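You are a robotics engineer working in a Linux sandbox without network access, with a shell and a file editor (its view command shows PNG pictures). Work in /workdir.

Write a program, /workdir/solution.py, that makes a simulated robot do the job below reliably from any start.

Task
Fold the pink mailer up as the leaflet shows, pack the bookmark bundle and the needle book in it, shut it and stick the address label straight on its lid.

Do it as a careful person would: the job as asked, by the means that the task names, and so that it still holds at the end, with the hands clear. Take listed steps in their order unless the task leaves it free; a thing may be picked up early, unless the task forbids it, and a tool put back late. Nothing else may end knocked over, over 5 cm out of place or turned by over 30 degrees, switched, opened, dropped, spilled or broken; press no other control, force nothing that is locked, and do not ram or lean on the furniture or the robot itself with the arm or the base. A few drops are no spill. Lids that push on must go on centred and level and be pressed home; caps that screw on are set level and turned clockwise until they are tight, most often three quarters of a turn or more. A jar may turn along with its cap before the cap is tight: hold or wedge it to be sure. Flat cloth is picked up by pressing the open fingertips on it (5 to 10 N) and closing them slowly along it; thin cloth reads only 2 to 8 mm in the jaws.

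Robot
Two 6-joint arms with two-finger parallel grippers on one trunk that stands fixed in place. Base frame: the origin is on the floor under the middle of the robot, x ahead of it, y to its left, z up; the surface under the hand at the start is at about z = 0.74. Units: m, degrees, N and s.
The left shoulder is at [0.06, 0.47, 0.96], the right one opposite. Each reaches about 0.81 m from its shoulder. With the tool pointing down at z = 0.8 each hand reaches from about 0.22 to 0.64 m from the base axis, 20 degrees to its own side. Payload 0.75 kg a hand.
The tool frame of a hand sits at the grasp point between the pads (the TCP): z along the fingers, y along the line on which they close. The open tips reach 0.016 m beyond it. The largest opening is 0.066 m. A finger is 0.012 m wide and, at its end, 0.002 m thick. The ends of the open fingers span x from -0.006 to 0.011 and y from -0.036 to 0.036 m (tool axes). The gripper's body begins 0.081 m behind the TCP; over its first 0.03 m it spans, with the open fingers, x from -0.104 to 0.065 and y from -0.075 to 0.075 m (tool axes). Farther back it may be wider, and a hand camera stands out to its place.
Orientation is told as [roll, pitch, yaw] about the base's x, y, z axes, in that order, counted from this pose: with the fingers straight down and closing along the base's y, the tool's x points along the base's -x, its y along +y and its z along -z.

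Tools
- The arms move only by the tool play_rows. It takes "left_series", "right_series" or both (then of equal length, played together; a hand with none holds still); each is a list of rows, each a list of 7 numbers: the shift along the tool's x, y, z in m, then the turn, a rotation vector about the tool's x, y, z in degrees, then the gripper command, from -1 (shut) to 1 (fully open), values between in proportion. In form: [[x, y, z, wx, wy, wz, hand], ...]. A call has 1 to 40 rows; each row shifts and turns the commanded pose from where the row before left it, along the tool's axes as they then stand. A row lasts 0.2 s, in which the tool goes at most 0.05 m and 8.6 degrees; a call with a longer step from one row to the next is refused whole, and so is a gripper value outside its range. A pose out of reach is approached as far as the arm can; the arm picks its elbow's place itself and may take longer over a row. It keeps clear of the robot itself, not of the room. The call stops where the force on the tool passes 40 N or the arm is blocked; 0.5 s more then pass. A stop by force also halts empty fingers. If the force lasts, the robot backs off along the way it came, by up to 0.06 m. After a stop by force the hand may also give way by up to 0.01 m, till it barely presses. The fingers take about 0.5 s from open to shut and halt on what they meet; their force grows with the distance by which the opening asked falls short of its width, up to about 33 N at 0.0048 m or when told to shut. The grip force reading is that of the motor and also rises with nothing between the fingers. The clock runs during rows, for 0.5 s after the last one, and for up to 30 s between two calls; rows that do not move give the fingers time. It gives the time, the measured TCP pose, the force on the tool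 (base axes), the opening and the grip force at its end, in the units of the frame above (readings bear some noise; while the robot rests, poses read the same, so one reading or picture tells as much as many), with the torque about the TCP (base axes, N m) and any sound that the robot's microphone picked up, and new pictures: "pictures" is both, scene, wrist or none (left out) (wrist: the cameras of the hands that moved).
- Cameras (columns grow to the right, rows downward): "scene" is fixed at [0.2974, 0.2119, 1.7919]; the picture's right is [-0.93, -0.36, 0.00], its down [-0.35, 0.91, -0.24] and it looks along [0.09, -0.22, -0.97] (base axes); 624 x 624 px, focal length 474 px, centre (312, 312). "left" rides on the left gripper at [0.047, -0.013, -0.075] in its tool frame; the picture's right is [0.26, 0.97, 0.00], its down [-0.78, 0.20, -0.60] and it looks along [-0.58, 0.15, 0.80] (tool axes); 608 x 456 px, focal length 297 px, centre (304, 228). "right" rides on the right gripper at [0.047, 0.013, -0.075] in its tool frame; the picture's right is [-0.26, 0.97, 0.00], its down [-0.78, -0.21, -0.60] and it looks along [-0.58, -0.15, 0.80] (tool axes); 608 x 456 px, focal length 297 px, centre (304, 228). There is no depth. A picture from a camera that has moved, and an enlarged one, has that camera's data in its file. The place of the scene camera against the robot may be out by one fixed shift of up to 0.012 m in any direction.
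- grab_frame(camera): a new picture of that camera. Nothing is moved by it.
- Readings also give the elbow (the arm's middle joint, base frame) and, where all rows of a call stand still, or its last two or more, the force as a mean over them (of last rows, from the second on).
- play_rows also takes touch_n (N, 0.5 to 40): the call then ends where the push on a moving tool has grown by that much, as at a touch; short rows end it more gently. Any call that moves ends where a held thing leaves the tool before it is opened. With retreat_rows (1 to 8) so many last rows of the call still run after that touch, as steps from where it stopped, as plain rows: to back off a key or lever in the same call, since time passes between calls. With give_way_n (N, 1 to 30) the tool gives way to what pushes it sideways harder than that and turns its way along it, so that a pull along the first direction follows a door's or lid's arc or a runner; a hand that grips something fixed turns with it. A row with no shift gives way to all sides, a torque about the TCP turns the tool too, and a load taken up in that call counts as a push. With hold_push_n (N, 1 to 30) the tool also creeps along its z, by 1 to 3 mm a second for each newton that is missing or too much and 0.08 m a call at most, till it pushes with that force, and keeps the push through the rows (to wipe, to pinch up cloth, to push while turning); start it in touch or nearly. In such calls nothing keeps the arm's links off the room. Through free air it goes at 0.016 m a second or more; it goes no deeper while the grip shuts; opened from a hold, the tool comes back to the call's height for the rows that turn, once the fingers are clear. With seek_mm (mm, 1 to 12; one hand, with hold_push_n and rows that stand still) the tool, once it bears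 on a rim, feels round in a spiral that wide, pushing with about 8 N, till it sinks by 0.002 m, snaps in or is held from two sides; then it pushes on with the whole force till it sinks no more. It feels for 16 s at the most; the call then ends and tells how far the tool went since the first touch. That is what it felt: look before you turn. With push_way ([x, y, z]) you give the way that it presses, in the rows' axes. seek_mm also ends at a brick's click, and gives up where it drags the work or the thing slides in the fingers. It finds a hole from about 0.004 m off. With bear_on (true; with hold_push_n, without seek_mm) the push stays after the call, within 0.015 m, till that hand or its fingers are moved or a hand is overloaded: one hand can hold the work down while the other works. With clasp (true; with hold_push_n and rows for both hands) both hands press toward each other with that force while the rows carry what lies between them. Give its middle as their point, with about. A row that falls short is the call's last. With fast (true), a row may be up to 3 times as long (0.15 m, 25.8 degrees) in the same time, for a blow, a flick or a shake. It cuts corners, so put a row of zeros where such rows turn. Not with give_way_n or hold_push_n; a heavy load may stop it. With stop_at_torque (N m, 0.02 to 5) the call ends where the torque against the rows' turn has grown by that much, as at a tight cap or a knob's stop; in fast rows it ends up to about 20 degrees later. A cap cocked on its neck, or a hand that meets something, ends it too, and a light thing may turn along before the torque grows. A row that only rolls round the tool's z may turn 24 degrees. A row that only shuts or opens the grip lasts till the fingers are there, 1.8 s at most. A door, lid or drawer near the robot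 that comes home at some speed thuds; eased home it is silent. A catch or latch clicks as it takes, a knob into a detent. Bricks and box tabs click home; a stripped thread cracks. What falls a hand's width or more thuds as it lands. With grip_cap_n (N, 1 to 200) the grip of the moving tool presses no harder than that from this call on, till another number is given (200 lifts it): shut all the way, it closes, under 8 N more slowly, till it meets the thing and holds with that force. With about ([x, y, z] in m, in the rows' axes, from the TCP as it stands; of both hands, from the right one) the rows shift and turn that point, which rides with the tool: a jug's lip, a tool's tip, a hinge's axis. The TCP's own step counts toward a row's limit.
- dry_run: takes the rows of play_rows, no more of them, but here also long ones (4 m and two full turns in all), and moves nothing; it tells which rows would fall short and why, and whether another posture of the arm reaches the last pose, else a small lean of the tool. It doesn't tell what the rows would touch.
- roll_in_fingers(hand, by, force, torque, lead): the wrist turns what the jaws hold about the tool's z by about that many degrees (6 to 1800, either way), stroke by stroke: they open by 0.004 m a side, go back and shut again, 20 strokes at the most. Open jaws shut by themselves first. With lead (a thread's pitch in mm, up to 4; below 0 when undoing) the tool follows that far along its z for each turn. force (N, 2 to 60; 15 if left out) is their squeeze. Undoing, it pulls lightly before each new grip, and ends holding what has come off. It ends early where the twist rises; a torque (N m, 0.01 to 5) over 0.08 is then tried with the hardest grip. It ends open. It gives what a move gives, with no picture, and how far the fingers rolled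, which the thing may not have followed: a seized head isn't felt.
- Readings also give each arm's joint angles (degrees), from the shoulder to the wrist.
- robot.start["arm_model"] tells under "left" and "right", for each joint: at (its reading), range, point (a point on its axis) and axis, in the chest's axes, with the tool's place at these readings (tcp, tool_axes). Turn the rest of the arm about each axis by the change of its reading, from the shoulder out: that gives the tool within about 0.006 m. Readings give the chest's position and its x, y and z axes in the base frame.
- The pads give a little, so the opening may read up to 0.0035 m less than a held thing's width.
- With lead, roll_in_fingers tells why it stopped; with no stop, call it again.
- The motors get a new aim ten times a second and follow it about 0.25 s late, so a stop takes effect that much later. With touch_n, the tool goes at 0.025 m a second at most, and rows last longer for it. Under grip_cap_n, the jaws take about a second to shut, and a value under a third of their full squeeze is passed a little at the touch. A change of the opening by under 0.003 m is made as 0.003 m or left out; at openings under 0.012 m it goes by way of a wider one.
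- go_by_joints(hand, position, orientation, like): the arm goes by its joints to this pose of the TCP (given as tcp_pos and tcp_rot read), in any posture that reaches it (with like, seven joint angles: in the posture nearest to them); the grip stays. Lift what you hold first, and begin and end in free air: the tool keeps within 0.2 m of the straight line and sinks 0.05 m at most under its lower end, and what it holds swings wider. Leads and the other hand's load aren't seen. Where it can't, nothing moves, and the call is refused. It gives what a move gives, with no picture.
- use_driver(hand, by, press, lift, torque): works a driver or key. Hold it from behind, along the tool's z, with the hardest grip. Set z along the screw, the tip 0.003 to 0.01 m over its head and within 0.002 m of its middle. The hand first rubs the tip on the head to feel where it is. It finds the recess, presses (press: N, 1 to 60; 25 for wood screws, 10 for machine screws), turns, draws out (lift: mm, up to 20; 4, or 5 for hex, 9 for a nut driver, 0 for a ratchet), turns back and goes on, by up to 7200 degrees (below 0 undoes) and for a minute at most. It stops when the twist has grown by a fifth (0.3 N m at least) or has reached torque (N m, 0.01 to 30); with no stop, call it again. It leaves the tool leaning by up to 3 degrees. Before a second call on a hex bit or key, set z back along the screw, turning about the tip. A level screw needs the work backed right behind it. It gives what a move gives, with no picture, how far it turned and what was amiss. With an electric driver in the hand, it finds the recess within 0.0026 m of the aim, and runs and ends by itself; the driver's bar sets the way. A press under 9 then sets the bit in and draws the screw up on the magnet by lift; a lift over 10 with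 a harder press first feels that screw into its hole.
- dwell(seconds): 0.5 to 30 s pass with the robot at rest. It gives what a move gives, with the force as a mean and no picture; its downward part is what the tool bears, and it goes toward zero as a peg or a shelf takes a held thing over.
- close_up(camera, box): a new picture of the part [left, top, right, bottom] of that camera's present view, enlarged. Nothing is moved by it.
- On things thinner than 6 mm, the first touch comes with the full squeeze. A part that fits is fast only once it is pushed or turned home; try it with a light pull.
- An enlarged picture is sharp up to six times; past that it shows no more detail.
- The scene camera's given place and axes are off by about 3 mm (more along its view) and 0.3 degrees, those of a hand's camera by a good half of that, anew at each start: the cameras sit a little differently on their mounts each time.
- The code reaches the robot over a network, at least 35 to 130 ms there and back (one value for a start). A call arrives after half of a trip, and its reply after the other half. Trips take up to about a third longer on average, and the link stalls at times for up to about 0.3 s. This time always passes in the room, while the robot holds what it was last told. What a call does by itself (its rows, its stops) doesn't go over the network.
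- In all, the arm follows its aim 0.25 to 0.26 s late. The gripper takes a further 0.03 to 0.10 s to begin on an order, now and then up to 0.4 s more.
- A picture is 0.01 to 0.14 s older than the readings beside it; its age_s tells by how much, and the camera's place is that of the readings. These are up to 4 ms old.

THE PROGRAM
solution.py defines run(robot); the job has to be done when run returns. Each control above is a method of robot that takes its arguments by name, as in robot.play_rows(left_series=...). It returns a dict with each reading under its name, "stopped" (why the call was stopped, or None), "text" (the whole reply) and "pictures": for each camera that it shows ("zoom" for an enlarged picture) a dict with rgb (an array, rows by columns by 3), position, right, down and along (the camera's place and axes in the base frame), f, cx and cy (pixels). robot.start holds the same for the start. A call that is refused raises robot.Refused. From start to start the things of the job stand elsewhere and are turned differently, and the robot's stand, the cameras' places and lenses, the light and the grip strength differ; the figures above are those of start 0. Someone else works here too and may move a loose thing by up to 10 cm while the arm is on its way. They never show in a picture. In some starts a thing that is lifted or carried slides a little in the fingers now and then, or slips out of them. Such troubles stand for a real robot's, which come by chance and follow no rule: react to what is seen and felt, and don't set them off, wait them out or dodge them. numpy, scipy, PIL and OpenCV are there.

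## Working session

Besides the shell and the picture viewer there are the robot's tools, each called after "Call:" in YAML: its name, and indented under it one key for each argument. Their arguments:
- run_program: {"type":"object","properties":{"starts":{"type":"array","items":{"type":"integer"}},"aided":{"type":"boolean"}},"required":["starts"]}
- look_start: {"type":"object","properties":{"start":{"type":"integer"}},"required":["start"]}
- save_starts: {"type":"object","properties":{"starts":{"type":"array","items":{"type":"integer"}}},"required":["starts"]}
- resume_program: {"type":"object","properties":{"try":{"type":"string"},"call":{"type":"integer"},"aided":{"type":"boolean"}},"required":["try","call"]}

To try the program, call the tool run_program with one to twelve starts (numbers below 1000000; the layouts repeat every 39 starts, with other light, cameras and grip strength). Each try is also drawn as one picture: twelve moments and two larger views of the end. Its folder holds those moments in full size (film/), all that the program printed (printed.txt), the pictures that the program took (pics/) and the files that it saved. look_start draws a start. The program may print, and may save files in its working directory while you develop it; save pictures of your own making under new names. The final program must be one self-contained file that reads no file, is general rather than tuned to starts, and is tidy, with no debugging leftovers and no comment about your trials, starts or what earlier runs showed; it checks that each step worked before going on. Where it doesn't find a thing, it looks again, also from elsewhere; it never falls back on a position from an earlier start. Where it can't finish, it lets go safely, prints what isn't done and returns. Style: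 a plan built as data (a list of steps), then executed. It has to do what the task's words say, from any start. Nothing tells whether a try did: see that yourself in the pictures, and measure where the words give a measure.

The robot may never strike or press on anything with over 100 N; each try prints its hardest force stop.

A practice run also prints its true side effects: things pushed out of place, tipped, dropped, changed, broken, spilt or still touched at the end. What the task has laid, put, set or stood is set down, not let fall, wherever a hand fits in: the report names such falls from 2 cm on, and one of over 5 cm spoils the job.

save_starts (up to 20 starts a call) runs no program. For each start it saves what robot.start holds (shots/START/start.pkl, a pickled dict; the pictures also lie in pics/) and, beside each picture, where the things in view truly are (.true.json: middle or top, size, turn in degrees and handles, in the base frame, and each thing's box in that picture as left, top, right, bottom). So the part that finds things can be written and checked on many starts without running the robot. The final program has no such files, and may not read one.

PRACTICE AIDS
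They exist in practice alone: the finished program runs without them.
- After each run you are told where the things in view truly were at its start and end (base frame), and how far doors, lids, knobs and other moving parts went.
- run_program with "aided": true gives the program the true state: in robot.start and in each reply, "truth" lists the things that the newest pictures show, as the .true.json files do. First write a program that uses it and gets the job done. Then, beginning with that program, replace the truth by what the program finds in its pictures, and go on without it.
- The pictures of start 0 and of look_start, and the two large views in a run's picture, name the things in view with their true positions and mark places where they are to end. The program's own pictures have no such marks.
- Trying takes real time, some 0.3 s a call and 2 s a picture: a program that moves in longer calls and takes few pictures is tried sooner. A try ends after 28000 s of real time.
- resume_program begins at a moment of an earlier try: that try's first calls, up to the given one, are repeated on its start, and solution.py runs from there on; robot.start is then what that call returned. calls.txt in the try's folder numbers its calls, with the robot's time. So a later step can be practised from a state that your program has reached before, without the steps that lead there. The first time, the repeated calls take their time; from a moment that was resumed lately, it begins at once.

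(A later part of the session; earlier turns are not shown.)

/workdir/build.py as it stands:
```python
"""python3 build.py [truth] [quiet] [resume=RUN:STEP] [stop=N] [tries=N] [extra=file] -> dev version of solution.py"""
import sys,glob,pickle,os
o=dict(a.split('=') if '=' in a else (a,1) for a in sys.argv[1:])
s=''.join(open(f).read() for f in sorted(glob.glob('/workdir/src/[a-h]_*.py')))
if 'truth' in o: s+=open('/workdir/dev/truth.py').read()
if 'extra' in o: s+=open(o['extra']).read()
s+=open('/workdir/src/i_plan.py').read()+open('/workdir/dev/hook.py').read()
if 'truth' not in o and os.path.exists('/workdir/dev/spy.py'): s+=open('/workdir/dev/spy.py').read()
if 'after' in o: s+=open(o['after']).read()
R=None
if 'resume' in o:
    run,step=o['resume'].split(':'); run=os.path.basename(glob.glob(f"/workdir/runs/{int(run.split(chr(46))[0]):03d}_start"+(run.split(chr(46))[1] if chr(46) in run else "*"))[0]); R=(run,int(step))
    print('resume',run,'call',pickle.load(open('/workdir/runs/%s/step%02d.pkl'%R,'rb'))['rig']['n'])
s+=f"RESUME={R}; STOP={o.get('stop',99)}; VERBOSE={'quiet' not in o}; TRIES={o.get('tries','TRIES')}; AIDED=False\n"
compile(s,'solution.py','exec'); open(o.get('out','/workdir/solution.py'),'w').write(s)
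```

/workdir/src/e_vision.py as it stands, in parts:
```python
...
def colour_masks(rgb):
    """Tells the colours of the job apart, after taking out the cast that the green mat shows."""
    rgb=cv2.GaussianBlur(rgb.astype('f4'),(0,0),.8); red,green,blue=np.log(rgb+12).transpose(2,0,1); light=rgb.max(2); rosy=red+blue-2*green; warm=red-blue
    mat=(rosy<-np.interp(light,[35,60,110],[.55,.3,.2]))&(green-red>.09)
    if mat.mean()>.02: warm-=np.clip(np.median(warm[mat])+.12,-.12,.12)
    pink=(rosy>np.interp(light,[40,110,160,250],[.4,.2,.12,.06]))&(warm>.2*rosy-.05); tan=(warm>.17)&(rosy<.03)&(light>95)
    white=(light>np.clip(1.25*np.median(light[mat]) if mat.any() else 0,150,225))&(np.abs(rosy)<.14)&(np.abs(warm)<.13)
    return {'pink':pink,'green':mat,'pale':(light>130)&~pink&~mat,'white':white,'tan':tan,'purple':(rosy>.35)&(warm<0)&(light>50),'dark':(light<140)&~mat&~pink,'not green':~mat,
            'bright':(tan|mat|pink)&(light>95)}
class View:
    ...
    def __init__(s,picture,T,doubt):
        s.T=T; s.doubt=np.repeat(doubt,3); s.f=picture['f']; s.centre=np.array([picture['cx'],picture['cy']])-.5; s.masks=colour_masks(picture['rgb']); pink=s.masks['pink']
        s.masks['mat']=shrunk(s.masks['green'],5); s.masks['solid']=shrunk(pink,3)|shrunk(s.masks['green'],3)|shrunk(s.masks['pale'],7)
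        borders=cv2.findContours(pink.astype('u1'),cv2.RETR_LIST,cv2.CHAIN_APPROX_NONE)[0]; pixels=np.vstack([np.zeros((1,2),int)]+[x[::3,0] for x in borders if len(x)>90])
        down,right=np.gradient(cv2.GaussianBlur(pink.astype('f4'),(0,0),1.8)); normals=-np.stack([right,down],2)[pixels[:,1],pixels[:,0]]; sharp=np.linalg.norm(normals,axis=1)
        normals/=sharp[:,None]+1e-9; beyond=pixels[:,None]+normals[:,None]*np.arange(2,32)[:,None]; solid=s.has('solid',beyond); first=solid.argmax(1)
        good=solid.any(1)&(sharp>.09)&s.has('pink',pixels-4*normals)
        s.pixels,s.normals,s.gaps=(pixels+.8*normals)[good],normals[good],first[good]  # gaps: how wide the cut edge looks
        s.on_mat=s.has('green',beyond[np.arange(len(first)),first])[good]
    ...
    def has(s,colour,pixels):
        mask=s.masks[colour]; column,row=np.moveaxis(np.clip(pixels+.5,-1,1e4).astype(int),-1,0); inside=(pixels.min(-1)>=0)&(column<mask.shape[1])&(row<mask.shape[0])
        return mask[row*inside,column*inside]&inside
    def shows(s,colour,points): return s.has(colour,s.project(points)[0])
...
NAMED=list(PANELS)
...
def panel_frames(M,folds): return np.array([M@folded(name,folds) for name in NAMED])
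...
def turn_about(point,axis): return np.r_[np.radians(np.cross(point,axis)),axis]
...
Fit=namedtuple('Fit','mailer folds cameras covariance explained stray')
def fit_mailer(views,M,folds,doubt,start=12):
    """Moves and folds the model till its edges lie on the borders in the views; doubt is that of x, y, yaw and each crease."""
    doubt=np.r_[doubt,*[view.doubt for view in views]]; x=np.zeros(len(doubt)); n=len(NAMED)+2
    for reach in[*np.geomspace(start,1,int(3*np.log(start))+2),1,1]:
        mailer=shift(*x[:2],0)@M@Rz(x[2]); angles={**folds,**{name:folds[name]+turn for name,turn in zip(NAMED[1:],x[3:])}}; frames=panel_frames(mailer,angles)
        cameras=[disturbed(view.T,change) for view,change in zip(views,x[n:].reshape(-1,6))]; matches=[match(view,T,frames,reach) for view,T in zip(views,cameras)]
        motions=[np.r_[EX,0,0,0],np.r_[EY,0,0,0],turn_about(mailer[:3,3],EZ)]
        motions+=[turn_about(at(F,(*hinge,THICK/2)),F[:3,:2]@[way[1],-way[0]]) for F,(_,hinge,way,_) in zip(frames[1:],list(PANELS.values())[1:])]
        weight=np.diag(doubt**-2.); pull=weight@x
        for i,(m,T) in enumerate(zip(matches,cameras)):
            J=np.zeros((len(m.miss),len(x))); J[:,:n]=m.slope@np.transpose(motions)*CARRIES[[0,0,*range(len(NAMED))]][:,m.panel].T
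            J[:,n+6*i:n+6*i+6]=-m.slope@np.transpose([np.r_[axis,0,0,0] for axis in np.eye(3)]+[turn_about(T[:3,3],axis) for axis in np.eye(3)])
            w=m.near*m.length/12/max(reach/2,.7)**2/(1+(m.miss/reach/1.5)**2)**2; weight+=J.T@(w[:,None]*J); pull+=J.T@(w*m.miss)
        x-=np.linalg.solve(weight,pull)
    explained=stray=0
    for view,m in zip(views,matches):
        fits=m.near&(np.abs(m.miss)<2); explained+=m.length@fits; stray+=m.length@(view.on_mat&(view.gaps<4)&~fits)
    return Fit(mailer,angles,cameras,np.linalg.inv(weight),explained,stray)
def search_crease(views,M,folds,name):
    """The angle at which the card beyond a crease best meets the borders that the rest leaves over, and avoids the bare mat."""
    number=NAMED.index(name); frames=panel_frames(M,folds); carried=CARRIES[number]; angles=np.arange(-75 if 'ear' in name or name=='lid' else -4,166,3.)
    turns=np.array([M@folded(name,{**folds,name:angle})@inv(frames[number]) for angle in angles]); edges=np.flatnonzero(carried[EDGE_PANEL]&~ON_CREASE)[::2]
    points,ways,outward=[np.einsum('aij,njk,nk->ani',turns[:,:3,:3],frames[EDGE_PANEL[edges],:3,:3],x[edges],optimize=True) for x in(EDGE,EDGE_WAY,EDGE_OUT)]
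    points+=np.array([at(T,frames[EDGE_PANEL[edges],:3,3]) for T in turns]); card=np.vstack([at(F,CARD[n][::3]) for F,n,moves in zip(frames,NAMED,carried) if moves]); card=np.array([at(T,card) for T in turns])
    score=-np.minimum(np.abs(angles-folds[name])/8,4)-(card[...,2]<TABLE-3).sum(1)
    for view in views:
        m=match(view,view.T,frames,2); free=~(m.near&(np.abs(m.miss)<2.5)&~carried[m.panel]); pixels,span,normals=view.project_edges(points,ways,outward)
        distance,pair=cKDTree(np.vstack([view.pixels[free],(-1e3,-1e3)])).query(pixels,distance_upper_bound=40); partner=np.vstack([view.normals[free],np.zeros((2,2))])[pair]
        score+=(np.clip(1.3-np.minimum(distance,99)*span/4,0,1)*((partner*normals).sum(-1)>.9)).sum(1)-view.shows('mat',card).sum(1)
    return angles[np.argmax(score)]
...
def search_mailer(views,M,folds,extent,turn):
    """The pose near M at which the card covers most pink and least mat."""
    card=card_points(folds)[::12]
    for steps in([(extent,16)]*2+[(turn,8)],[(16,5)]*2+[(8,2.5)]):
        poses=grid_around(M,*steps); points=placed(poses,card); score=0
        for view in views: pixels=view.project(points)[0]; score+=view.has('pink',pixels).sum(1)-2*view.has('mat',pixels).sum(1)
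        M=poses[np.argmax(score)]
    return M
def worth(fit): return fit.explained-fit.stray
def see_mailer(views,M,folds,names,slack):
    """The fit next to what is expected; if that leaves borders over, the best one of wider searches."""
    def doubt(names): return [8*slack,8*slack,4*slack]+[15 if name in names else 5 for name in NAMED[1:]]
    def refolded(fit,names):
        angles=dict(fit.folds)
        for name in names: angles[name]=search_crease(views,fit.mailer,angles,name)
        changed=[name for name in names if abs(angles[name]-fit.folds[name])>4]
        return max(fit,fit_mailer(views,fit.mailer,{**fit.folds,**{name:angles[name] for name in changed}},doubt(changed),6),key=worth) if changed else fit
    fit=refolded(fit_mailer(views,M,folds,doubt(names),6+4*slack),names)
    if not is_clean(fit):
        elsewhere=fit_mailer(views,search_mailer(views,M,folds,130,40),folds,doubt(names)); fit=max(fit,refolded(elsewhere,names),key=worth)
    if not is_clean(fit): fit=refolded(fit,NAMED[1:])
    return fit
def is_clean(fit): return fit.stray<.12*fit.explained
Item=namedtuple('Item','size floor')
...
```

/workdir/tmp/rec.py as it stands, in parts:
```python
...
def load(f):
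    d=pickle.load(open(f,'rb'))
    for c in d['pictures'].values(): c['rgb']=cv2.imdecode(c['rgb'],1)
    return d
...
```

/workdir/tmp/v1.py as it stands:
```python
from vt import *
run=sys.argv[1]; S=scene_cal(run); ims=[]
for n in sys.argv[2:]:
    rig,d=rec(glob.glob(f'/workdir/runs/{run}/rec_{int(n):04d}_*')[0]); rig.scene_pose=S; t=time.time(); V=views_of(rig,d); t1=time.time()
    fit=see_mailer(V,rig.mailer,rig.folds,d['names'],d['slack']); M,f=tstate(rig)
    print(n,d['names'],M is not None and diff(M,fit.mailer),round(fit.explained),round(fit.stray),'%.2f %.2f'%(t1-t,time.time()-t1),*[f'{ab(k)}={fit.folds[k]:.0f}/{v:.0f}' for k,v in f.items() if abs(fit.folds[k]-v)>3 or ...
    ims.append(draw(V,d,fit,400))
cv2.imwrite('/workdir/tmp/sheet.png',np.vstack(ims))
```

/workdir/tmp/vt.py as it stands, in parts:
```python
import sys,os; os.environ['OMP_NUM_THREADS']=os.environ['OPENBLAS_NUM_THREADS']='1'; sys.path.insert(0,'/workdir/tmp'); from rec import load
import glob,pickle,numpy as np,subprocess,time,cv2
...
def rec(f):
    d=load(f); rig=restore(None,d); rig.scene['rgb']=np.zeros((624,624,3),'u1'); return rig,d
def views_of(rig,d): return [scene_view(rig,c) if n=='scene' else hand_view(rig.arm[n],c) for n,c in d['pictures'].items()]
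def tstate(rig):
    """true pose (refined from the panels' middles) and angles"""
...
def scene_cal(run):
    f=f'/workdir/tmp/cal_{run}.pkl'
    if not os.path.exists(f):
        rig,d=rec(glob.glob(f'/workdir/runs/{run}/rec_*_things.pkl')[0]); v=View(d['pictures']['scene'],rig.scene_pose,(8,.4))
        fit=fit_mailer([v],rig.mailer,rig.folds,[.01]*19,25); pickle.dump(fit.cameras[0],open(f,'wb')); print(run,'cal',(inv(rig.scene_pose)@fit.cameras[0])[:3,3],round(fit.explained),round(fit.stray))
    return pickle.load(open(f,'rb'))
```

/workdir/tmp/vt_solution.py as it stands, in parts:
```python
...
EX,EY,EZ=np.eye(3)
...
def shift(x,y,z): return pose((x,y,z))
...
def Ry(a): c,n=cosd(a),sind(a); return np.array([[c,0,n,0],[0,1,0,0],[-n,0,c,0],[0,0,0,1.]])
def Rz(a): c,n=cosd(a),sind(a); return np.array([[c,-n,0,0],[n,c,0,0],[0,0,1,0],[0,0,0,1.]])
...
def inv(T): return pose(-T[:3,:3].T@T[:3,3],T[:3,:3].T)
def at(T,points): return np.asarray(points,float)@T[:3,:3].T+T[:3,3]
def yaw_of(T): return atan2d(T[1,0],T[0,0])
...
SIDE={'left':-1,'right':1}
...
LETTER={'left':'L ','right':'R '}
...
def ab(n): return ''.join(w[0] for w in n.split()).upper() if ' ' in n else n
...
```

```bash
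cd /workdir; cat > tmp/ed3.py <<'EOF'
import sys; sys.path.insert(0,'/workdir/tmp'); from sub import *
f='src/e_vision.py'
sub(f,"""    return {'pink':pink,""","""    return {'rosy':rosy,'pink':pink,""")
sub(f,"        good=solid.any(1)&(sharp>.09)&s.has('pink',pixels-4*normals)\n","""        contrast=s.has('rosy',pixels-4*normals)-s.has('rosy',beyond[:,:4]).min(1); good=solid.any(1)&(sharp>.09)&s.has('pink',pixels-4*normals)&(contrast>.1)
""")
sub(f,"return mask[row*inside,column*inside]&inside","return mask[row*inside,column*inside]*inside")
cut(f,"def fit_mailer(","        cameras=[disturbed",'''def fit_mailer(views,M,folds,doubt,start=12,pivot=0):
    """Moves and folds the model till its edges lie on the borders in the views.

    doubt is that of x, y, yaw and each crease. A mailer that is held by a wall may also tip about that wall's x, the pivot.
    """
    doubt=np.r_[2 if pivot else .05,doubt,*[view.doubt for view in views]]; x=np.zeros(len(doubt)); n=len(NAMED)+3
    for reach in[*np.geomspace(start,1,int(3*np.log(start))+2),1,1]:
        mailer=shift(*x[1:3],0)@M@Rz(x[3])@shift(pivot,0,0)@Ry(x[0])@shift(-pivot,0,0); angles={**folds,**{name:folds[name]+turn for name,turn in zip(NAMED[1:],x[4:])}}; frames=panel_frames(mailer,angles)
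''')
sub(f,"motions=[np.r_[EX,0,0,0],","motions=[turn_about(at(mailer,pivot*EX),mailer[:3,1]),np.r_[EX,0,0,0],")
sub(f,"CARRIES[[0,0,*range(len(NAMED))]]","CARRIES[[0,0,0,*range(len(NAMED))]]")
sub(f,"def search_crease(views,M,folds,name):","def search_crease(views,M,folds,name,trust):")
sub(f,"score=-np.minimum(np.abs(angles-folds[name])/8,4)-","score=-trust*np.minimum(np.abs(angles-folds[name])/30,1)-")
cut(f,"def see_mailer(","def is_clean",'''def loose_creases(folds):
    """The creases that no locked side holds fast."""
    return [name for name in NAMED[1:] if 'wing' in name or name[:2] not in LETTER.values() or folds[name[:2]+'inner']<75 or folds[name[:2]+'outer']<80]
def see_mailer(views,M,folds,names,slack,pivot=0):
    """The fit next to what is expected; if that leaves borders over, the best one of wider searches."""
    def fitted(M,folds,names,start): return fit_mailer(views,M,folds,[8*slack,8*slack,4*slack]+[15 if name in names else 5 if name in loose_creases(folds) else 1.5 for name in NAMED[1:]],start,pivot)
    def refolded(fit,names,trust):
        for name in names:
            angle=search_crease(views,fit.mailer,fit.folds,name,trust)
            if abs(angle-fit.folds[name])>4 and worth(other:=fitted(fit.mailer,{**fit.folds,name:angle},names,6))>worth(fit)+2*trust: fit=other
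        return fit
    fit=refolded(fitted(M,folds,names,6+4*slack),names,4)
    if not is_clean(fit): fit=max(fit,refolded(fitted(search_mailer(views,M,folds,130,40),folds,names,12),names,4),key=worth)
    if not is_clean(fit): fit=refolded(fit,loose_creases(folds),12)
    return fit
''')
EOF
python3 tmp/ed3.py; cd tmp; cat >> vt.py <<'EOF'
def pivot_of(rig): return sum(90*SIDE[h] for h,a in rig.arm.items() if a.holds=='wall')
def runs_(pat='07[59]'): return [os.path.basename(x) for x in sorted(glob.glob(f'/workdir/runs/{pat}_*'))]
EOF
sed -i "s/d\['names'\],d\['slack'\])/d['names'],d['slack'],pivot_of(rig))/" v1.py
cat > v4.py <<'EOF'
from vt import *
from multiprocessing import Pool
def one(f):
    run=f.split('/')[-2]; rig,d=rec(f); rig.scene_pose=scene_cal(run); t=time.time(); V=views_of(rig,d)
    fit=see_mailer(V,rig.mailer,rig.folds,d['names'],d['slack'],pivot_of(rig)); M,tf=tstate(rig); D=None
    if M is not None: D=inv(M)@fit.mailer; D=np.array([D[0,3],D[1,3],yaw_of(D)])
    sg=np.sqrt(np.diag(fit.covariance))
    return dict(run=run,n=rig.n,step=rig.step,D=D,names=d['names'],fit=fit.folds,true=tf,exp=dict(rig.folds),ex=fit.explained,st=fit.stray,t=time.time()-t,sg=sg[1:4],sa=dict(zip(NAMED[1:],sg[4:])))
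if __name__=='__main__':
    R=runs_(); [scene_cal(r) for r in R]; fs=sum([sorted(glob.glob(f'/workdir/runs/{r}/rec_*_look.pkl')) for r in R],[])[::int(sys.argv[1])]
    with Pool(2) as p: O=p.map(one,fs,8)
    pickle.dump(O,open('v4.pkl','wb'))
EOF
cat > v5.py <<'EOF'
import pickle,numpy as np,collections,sys
np.set_printoptions(suppress=True,linewidth=170,precision=1)
O=pickle.load(open('/workdir/tmp/v4.pkl','rb')); D=np.array([o['D'] for o in O if o['D'] is not None])
print(len(O),'time',np.mean([o['t'] for o in O]).round(2),'pose pct',*np.percentile(np.abs(D),[50,90,99,100],axis=0),'unclean',sum(o['st']>.12*o['ex'] for o in O))
E=collections.defaultdict(list); ab=lambda n:''.join(w[0] for w in n.split()).upper() if ' ' in n else n; k=0
for o in O:
    for n in o['names']:
        if n in o['true']: E[n[2:] if n[1]==' ' else n].append(o['fit'][n]-o['true'][n])
    bad=[f"{ab(n)}={o['fit'][n]:.0f}/{o['true'][n]:.0f}(e{o['exp'][n]:.0f},s{o['sa'][n]:.0f})" for n in o['true'] if abs(o['fit'][n]-o['true'][n])>(7 if 'ear' in n else 4)*(1 if n in o['names'] else 4)]
    if bad or o['st']>.12*o['ex'] or o['ex']<300 or o['D'] is not None and (np.abs(o['D'])>[2.5,2.5,1.3]).any():
        k+=1
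        if k<=int(sys.argv[1]): print(o['run'][1:].replace('_start','.'),o['n'],o['step'][:18],o['D'],round(o['ex']),round(o['st']),*bad)
print('listed',k)
for n,e in E.items(): print(n,len(e),'%.1f'%np.median(e),np.percentile(np.abs(e),[50,90,99]),end=' | ')
EOF
time python3 v4.py 2; python3 v5.py 70
```

```text
075_start10 cal [-3.  -0.2  2.5] 223 2
075_start17 cal [ 1.7 -1.2  3.7] 1377 21
075_start2 cal [ 0.8 -8.8  0.9] 1217 26
075_start24 cal [15.4  1.9  1.6] 995 21
075_start3 cal [ 8.3 -5.2  0.6] 1340 34
075_start33 cal [-10.5   7.9  -4.6] 986 29
079_start10 cal [-2.8 -0.7  1.6] 221 2
079_start17 cal [ 0.2 -0.9  4.2] 1405 19
079_start21 cal [ 2.1 -3.  -5.6] 1036 16
079_start28 cal [-3.6  1.7 -6.6] 1055 22
079_start33 cal [-10.5   6.8  -5.1] 976 34
079_start36 cal [ 4.5 -6.6  6. ] 940 25
079_start5 cal [ 5.9 -3.  -4. ] 1284 24
711 time 0.17 pose pct [0.6 0.7 0.2] [1.7 1.8 0.6] [2.8 3.  1.2] [14.1 43.9 18.3] unclean 19
75.10 410 fold the left fron [-14.1  43.9 -18.3] 341 364 LFE=160/22(e160,s15)
75.17 369 roll the left side [ 0.8  1.  -0.2] 1097 99 LT=63/80(e55,s4) LI=63/99(e55,s4)
75.17 379 roll the left side [ 0.4  1.1 -0.3] 893 95 LI=54/99(e55,s4)
75.2 406 fold the left fron [ 0.5 -0.3 -0.1] 1188 24 LFE=83/90(e94,s1)
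75.2 552 raise the right si [ 0.7  2.8 -0.6] 928 21
75.2 563 raise the right si [0.9 1.8 0. ] 1237 32 RO=32/37(e44,s2) RI=18/12(e14,s5)
75.2 778 pack the needle bo [-0.3  1.9 -0.6] 1014 176
75.2 827 shut the lid [ 0.3  1.8 -0.1] 777 8 lid=105/91(e91,s1)
75.2 897 rub the label down [ 0.9  3.5 -0. ] 602 17
75.24 153 raise the front wa [-2.5  0.3  0.5] 1055 27
75.24 376 fold the right fro [-2.9  1.   0.1] 756 7
75.24 485 bend the tuck flap [-2.8  1.4  0.4] 724 9
75.24 495 bend the tuck flap [-2.8  0.9  0.5] 569 1
75.24 511 fold the right win [-2.9  1.7  0.2] 756 4
75.24 520 fold the right win [-3.   1.4  0.5] 741 5
75.24 542 fold the right win [-2.7  1.3  0.5] 1027 1
75.24 580 fold the left wing [-2.7  0.8 -0.2] 784 9
75.24 627 pack the bookmark  [-2.9  2.5  0.8] 736 8
75.24 646 pack the bookmark  [-2.7  2.4  0.8] 743 53
75.3 775 pack the needle bo [-0.9 -0.3  0.2] 1028 278
75.3 794 pack the needle bo [-0.9 -0.3  0. ] 1014 277
75.3 811 shut the lid [-0.8 -0.7  0. ] 1145 187
79.10 287 stand the front wa [-0.4  1.1  0.2] 944 28 LFE=21/-26(e20,s4)
79.10 544 raise the right si [0.8 0.1 0.8] 697 14 RO=138/38(e44,s4) RI=36/12(e14,s11)
79.10 792 shut the lid [-0.3  1.1  0.1] 454 64
79.10 849 lay the label on t None 217 7
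79.12 260 stand the front wa [ 3.   0.1 -0.2] 1168 102
79.12 268 stand the front wa [-0.3  0.2 -0.1] 1150 32 LFE=20/-13(e20,s5)
79.12 760 pack the needle bo [ 1.4  0.9 -0.1] 933 263
79.12 776 shut the lid [ 2.1  0.5 -0. ] 804 116
79.12 812 shut the lid [ 0.1  3.8 -0.1] 550 17
79.12 862 lay the label on t [-1.   5.  -0.1] 620 36 front=105/89(e89,s0)
79.17 254 stand the front wa [ 1.4  0.2 -0. ] 1009 38 LFE=21/-28(e20,s4)
79.17 362 raise the left sid [-0.2  0.3  0.4] 1403 31 LO=32/38(e44,s1) LI=17/12(e14,s5)
79.17 742 pack the needle bo [ 0.2  0.7 -0.2] 977 177
79.17 761 pack the needle bo [ 0.3  0.3 -0.6] 1168 213
79.21 271 stand the front wa [ 0.  1. -0.] 1115 30 RFE=-0/-29(e0,s5) LFE=21/-32(e20,s5)
79.21 449 fold the right fro [-0.   2.  -0.7] 1345 25 RFE=86/93(e94,s1)
79.21 735 pack the needle bo [ 1.3  1.8 -0.5] 1000 171
79.21 754 pack the needle bo [ 1.2  1.8 -0.5] 1007 170
79.21 773 shut the lid [1.4 2.1 0.3] 1240 152
79.28 272 stand the front wa [ 0.9 -1.5 -0.2] 1114 8 LFE=25/-30(e20,s5)
79.28 419 roll the left side [ 1.  -0.3  0.2] 984 16 LO=180/90(e90,s2)
79.28 755 pack the needle bo [ 1.9  0.5 -0.1] 907 111
79.28 774 pack the needle bo [ 1.5  0.4 -0.1] 857 115
79.33 267 stand the front wa [-0.7  0.7  0.3] 1101 28 LFE=21/-17(e20,s5)
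79.33 765 pack the needle bo [1.3 1.  0.4] 1214 212
79.33 814 shut the lid [ 0.6  0.1 -0.3] 568 7 tuck=93/88(e89,s15)
79.36 302 stand the front wa [ 2.5 -0.9 -0.7] 1075 48 LFE=23/-31(e20,s5)
79.36 361 fold the left fron [ 2.2 -2.5 -0.5] 1258 37
79.36 373 fold the left back [ 2.9 -1.9 -0.8] 1227 64
79.36 389 fold the left back [ 2.8 -1.7 -0.7] 1154 78
79.36 413 raise the left sid [ 2.5 -3.2 -0.9] 1054 53
79.36 433 raise the left sid [ 2.8 -0.9 -1.2] 1311 46 LO=28/37(e44,s2) LI=20/12(e14,s5)
79.36 608 bend the tuck flap [ 0.6  3.1 -0.7] 583 15
79.36 802 pack the needle bo [ 0.8  1.6 -0.8] 781 144 lid=-39/-34(e-34,s3)
79.36 818 shut the lid [ 1.1  1.8 -0.6] 745 72 lid=-38/-34(e-34,s4)
79.36 851 shut the lid [-0.5  0.8 -0.4] 573 4 lid=118/90(e91,s1)
79.5 272 stand the front wa [-1.  -0.9  0.2] 983 29 LFE=20/-15(e20,s5)
79.5 795 pack the needle bo [-0.2  3.   0.2] 787 355
79.5 815 pack the needle bo [-0.2  0.7  0.2] 884 227
79.5 889 lay the label on t [-0.1  4.4  0.1] 675 33
listed 62
back 58 -0.3 [0.5 1.2 2. ] | lid 90 -0.4 [ 1.   2.3 15.6] | wing 49 -0.3 [0.7 2.4 3.4] | front ear 48 -0.2 [ 0.7  2.4 76.9] | front 39 -0.2 [0.4 0.9 2. ] | inner 37 0.7 [ 1.1  3.9 18.4] | back ear 22 -0.3 [0.7 1.5 3.5] | outer 25 -0.1 [ 0.8  7.9 98.2] | tuck 23 0.1 [0.4 1.3 4.3] | 
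real	1m9.122s
user	2m11.525s
sys	0m1.374s
```

```bash
cd /workdir; ls; wc -l src/*.py dev/*.py; cat build.py
```

```text
build.py
dev
fk.sh
last.sh
mk.sh
pics
runs
shots
solution.py
src
start0
tmp
    92 src/a_geom.py
   139 src/b_arms.py
    38 src/c_mailer.py
   100 src/d_room.py
   160 src/e_vision.py
    98 src/f_hold.py
   214 src/g_fold.py
   122 src/h_pack.py
    31 src/i_plan.py
    67 dev/d1.py
    39 dev/e1.py
    23 dev/e10.py
    18 dev/e11.py
    15 dev/e12.py
    27 dev/e13.py
     3 dev/e14.py
    13 dev/e15.py
    27 dev/e16.py
     3 dev/e17.py
     5 dev/e18.py
     7 dev/e19.py
    22 dev/e2.py
     9 dev/e20.py
     6 dev/e21.py
     9 dev/e22.py
     9 dev/e23.py
     4 dev/e24.py
    11 dev/e25.py
     3 dev/e26.py
     5 dev/e27.py
     4 dev/e28.py
     4 dev/e29.py
    12 dev/e3.py
     3 dev/e30.py
     9 dev/e31.py
    13 dev/e32.py
    12 dev/e33.py
    22 dev/e34.py
    17 dev/e35.py
     9 dev/e36.py
    30 dev/e4.py
    12 dev/e5.py
    23 dev/e6.py
    22 dev/e7.py
    33 dev/e8.py
    23 dev/e9.py
    38 dev/fake.py
    60 dev/fake2.py
    56 dev/geo.py
    69 dev/hook.py
    45 dev/k0.py
    71 dev/k1.py
   125 dev/m0.py
   121 dev/m1.py
    11 dev/mont.py
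   113 dev/s1.py
    76 dev/s2.py
    76 dev/s3.py
    17 dev/s4.py
    54 dev/t1.py
    97 dev/truth.py
    40 dev/v0.py
    57 dev/v1.py
  2693 total
"""python3 build.py [truth] [quiet] [resume=RUN:STEP] [stop=N] [tries=N] [extra=file] -> dev version of solution.py"""
import sys,glob,pickle,os
o=dict(a.split('=') if '=' in a else (a,1) for a in sys.argv[1:])
s=''.join(open(f).read() for f in sorted(glob.glob('/workdir/src/[a-h]_*.py')))
if 'truth' in o: s+=open('/workdir/dev/truth.py').read()
if 'extra' in o: s+=open(o['extra']).read()
s+=open('/workdir/src/i_plan.py').read()+open('/workdir/dev/hook.py').read()
if 'truth' not in o and os.path.exists('/workdir/dev/spy.py'): s+=open('/workdir/dev/spy.py').read()
if 'after' in o: s+=open(o['after']).read()
R=None
if 'resume' in o:
    run,step=o['resume'].split(':'); run=os.path.basename(glob.glob(f"/workdir/runs/{int(run.split(chr(46))[0]):03d}_start"+(run.split(chr(46))[1] if chr(46) in run else "*"))[0]); R=(run,int(step))
    print('resume',run,'call',pickle.load(open('/workdir/runs/%s/step%02d.pkl'%R,'rb'))['rig']['n'])
s+=f"RESUME={R}; STOP={o.get('stop',99)}; VERBOSE={'quiet' not in o}; TRIES={o.get('tries','TRIES')}; AIDED=False\n"
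compile(s,'solution.py','exec'); open(o.get('out','/workdir/solution.py'),'w').write(s)
```

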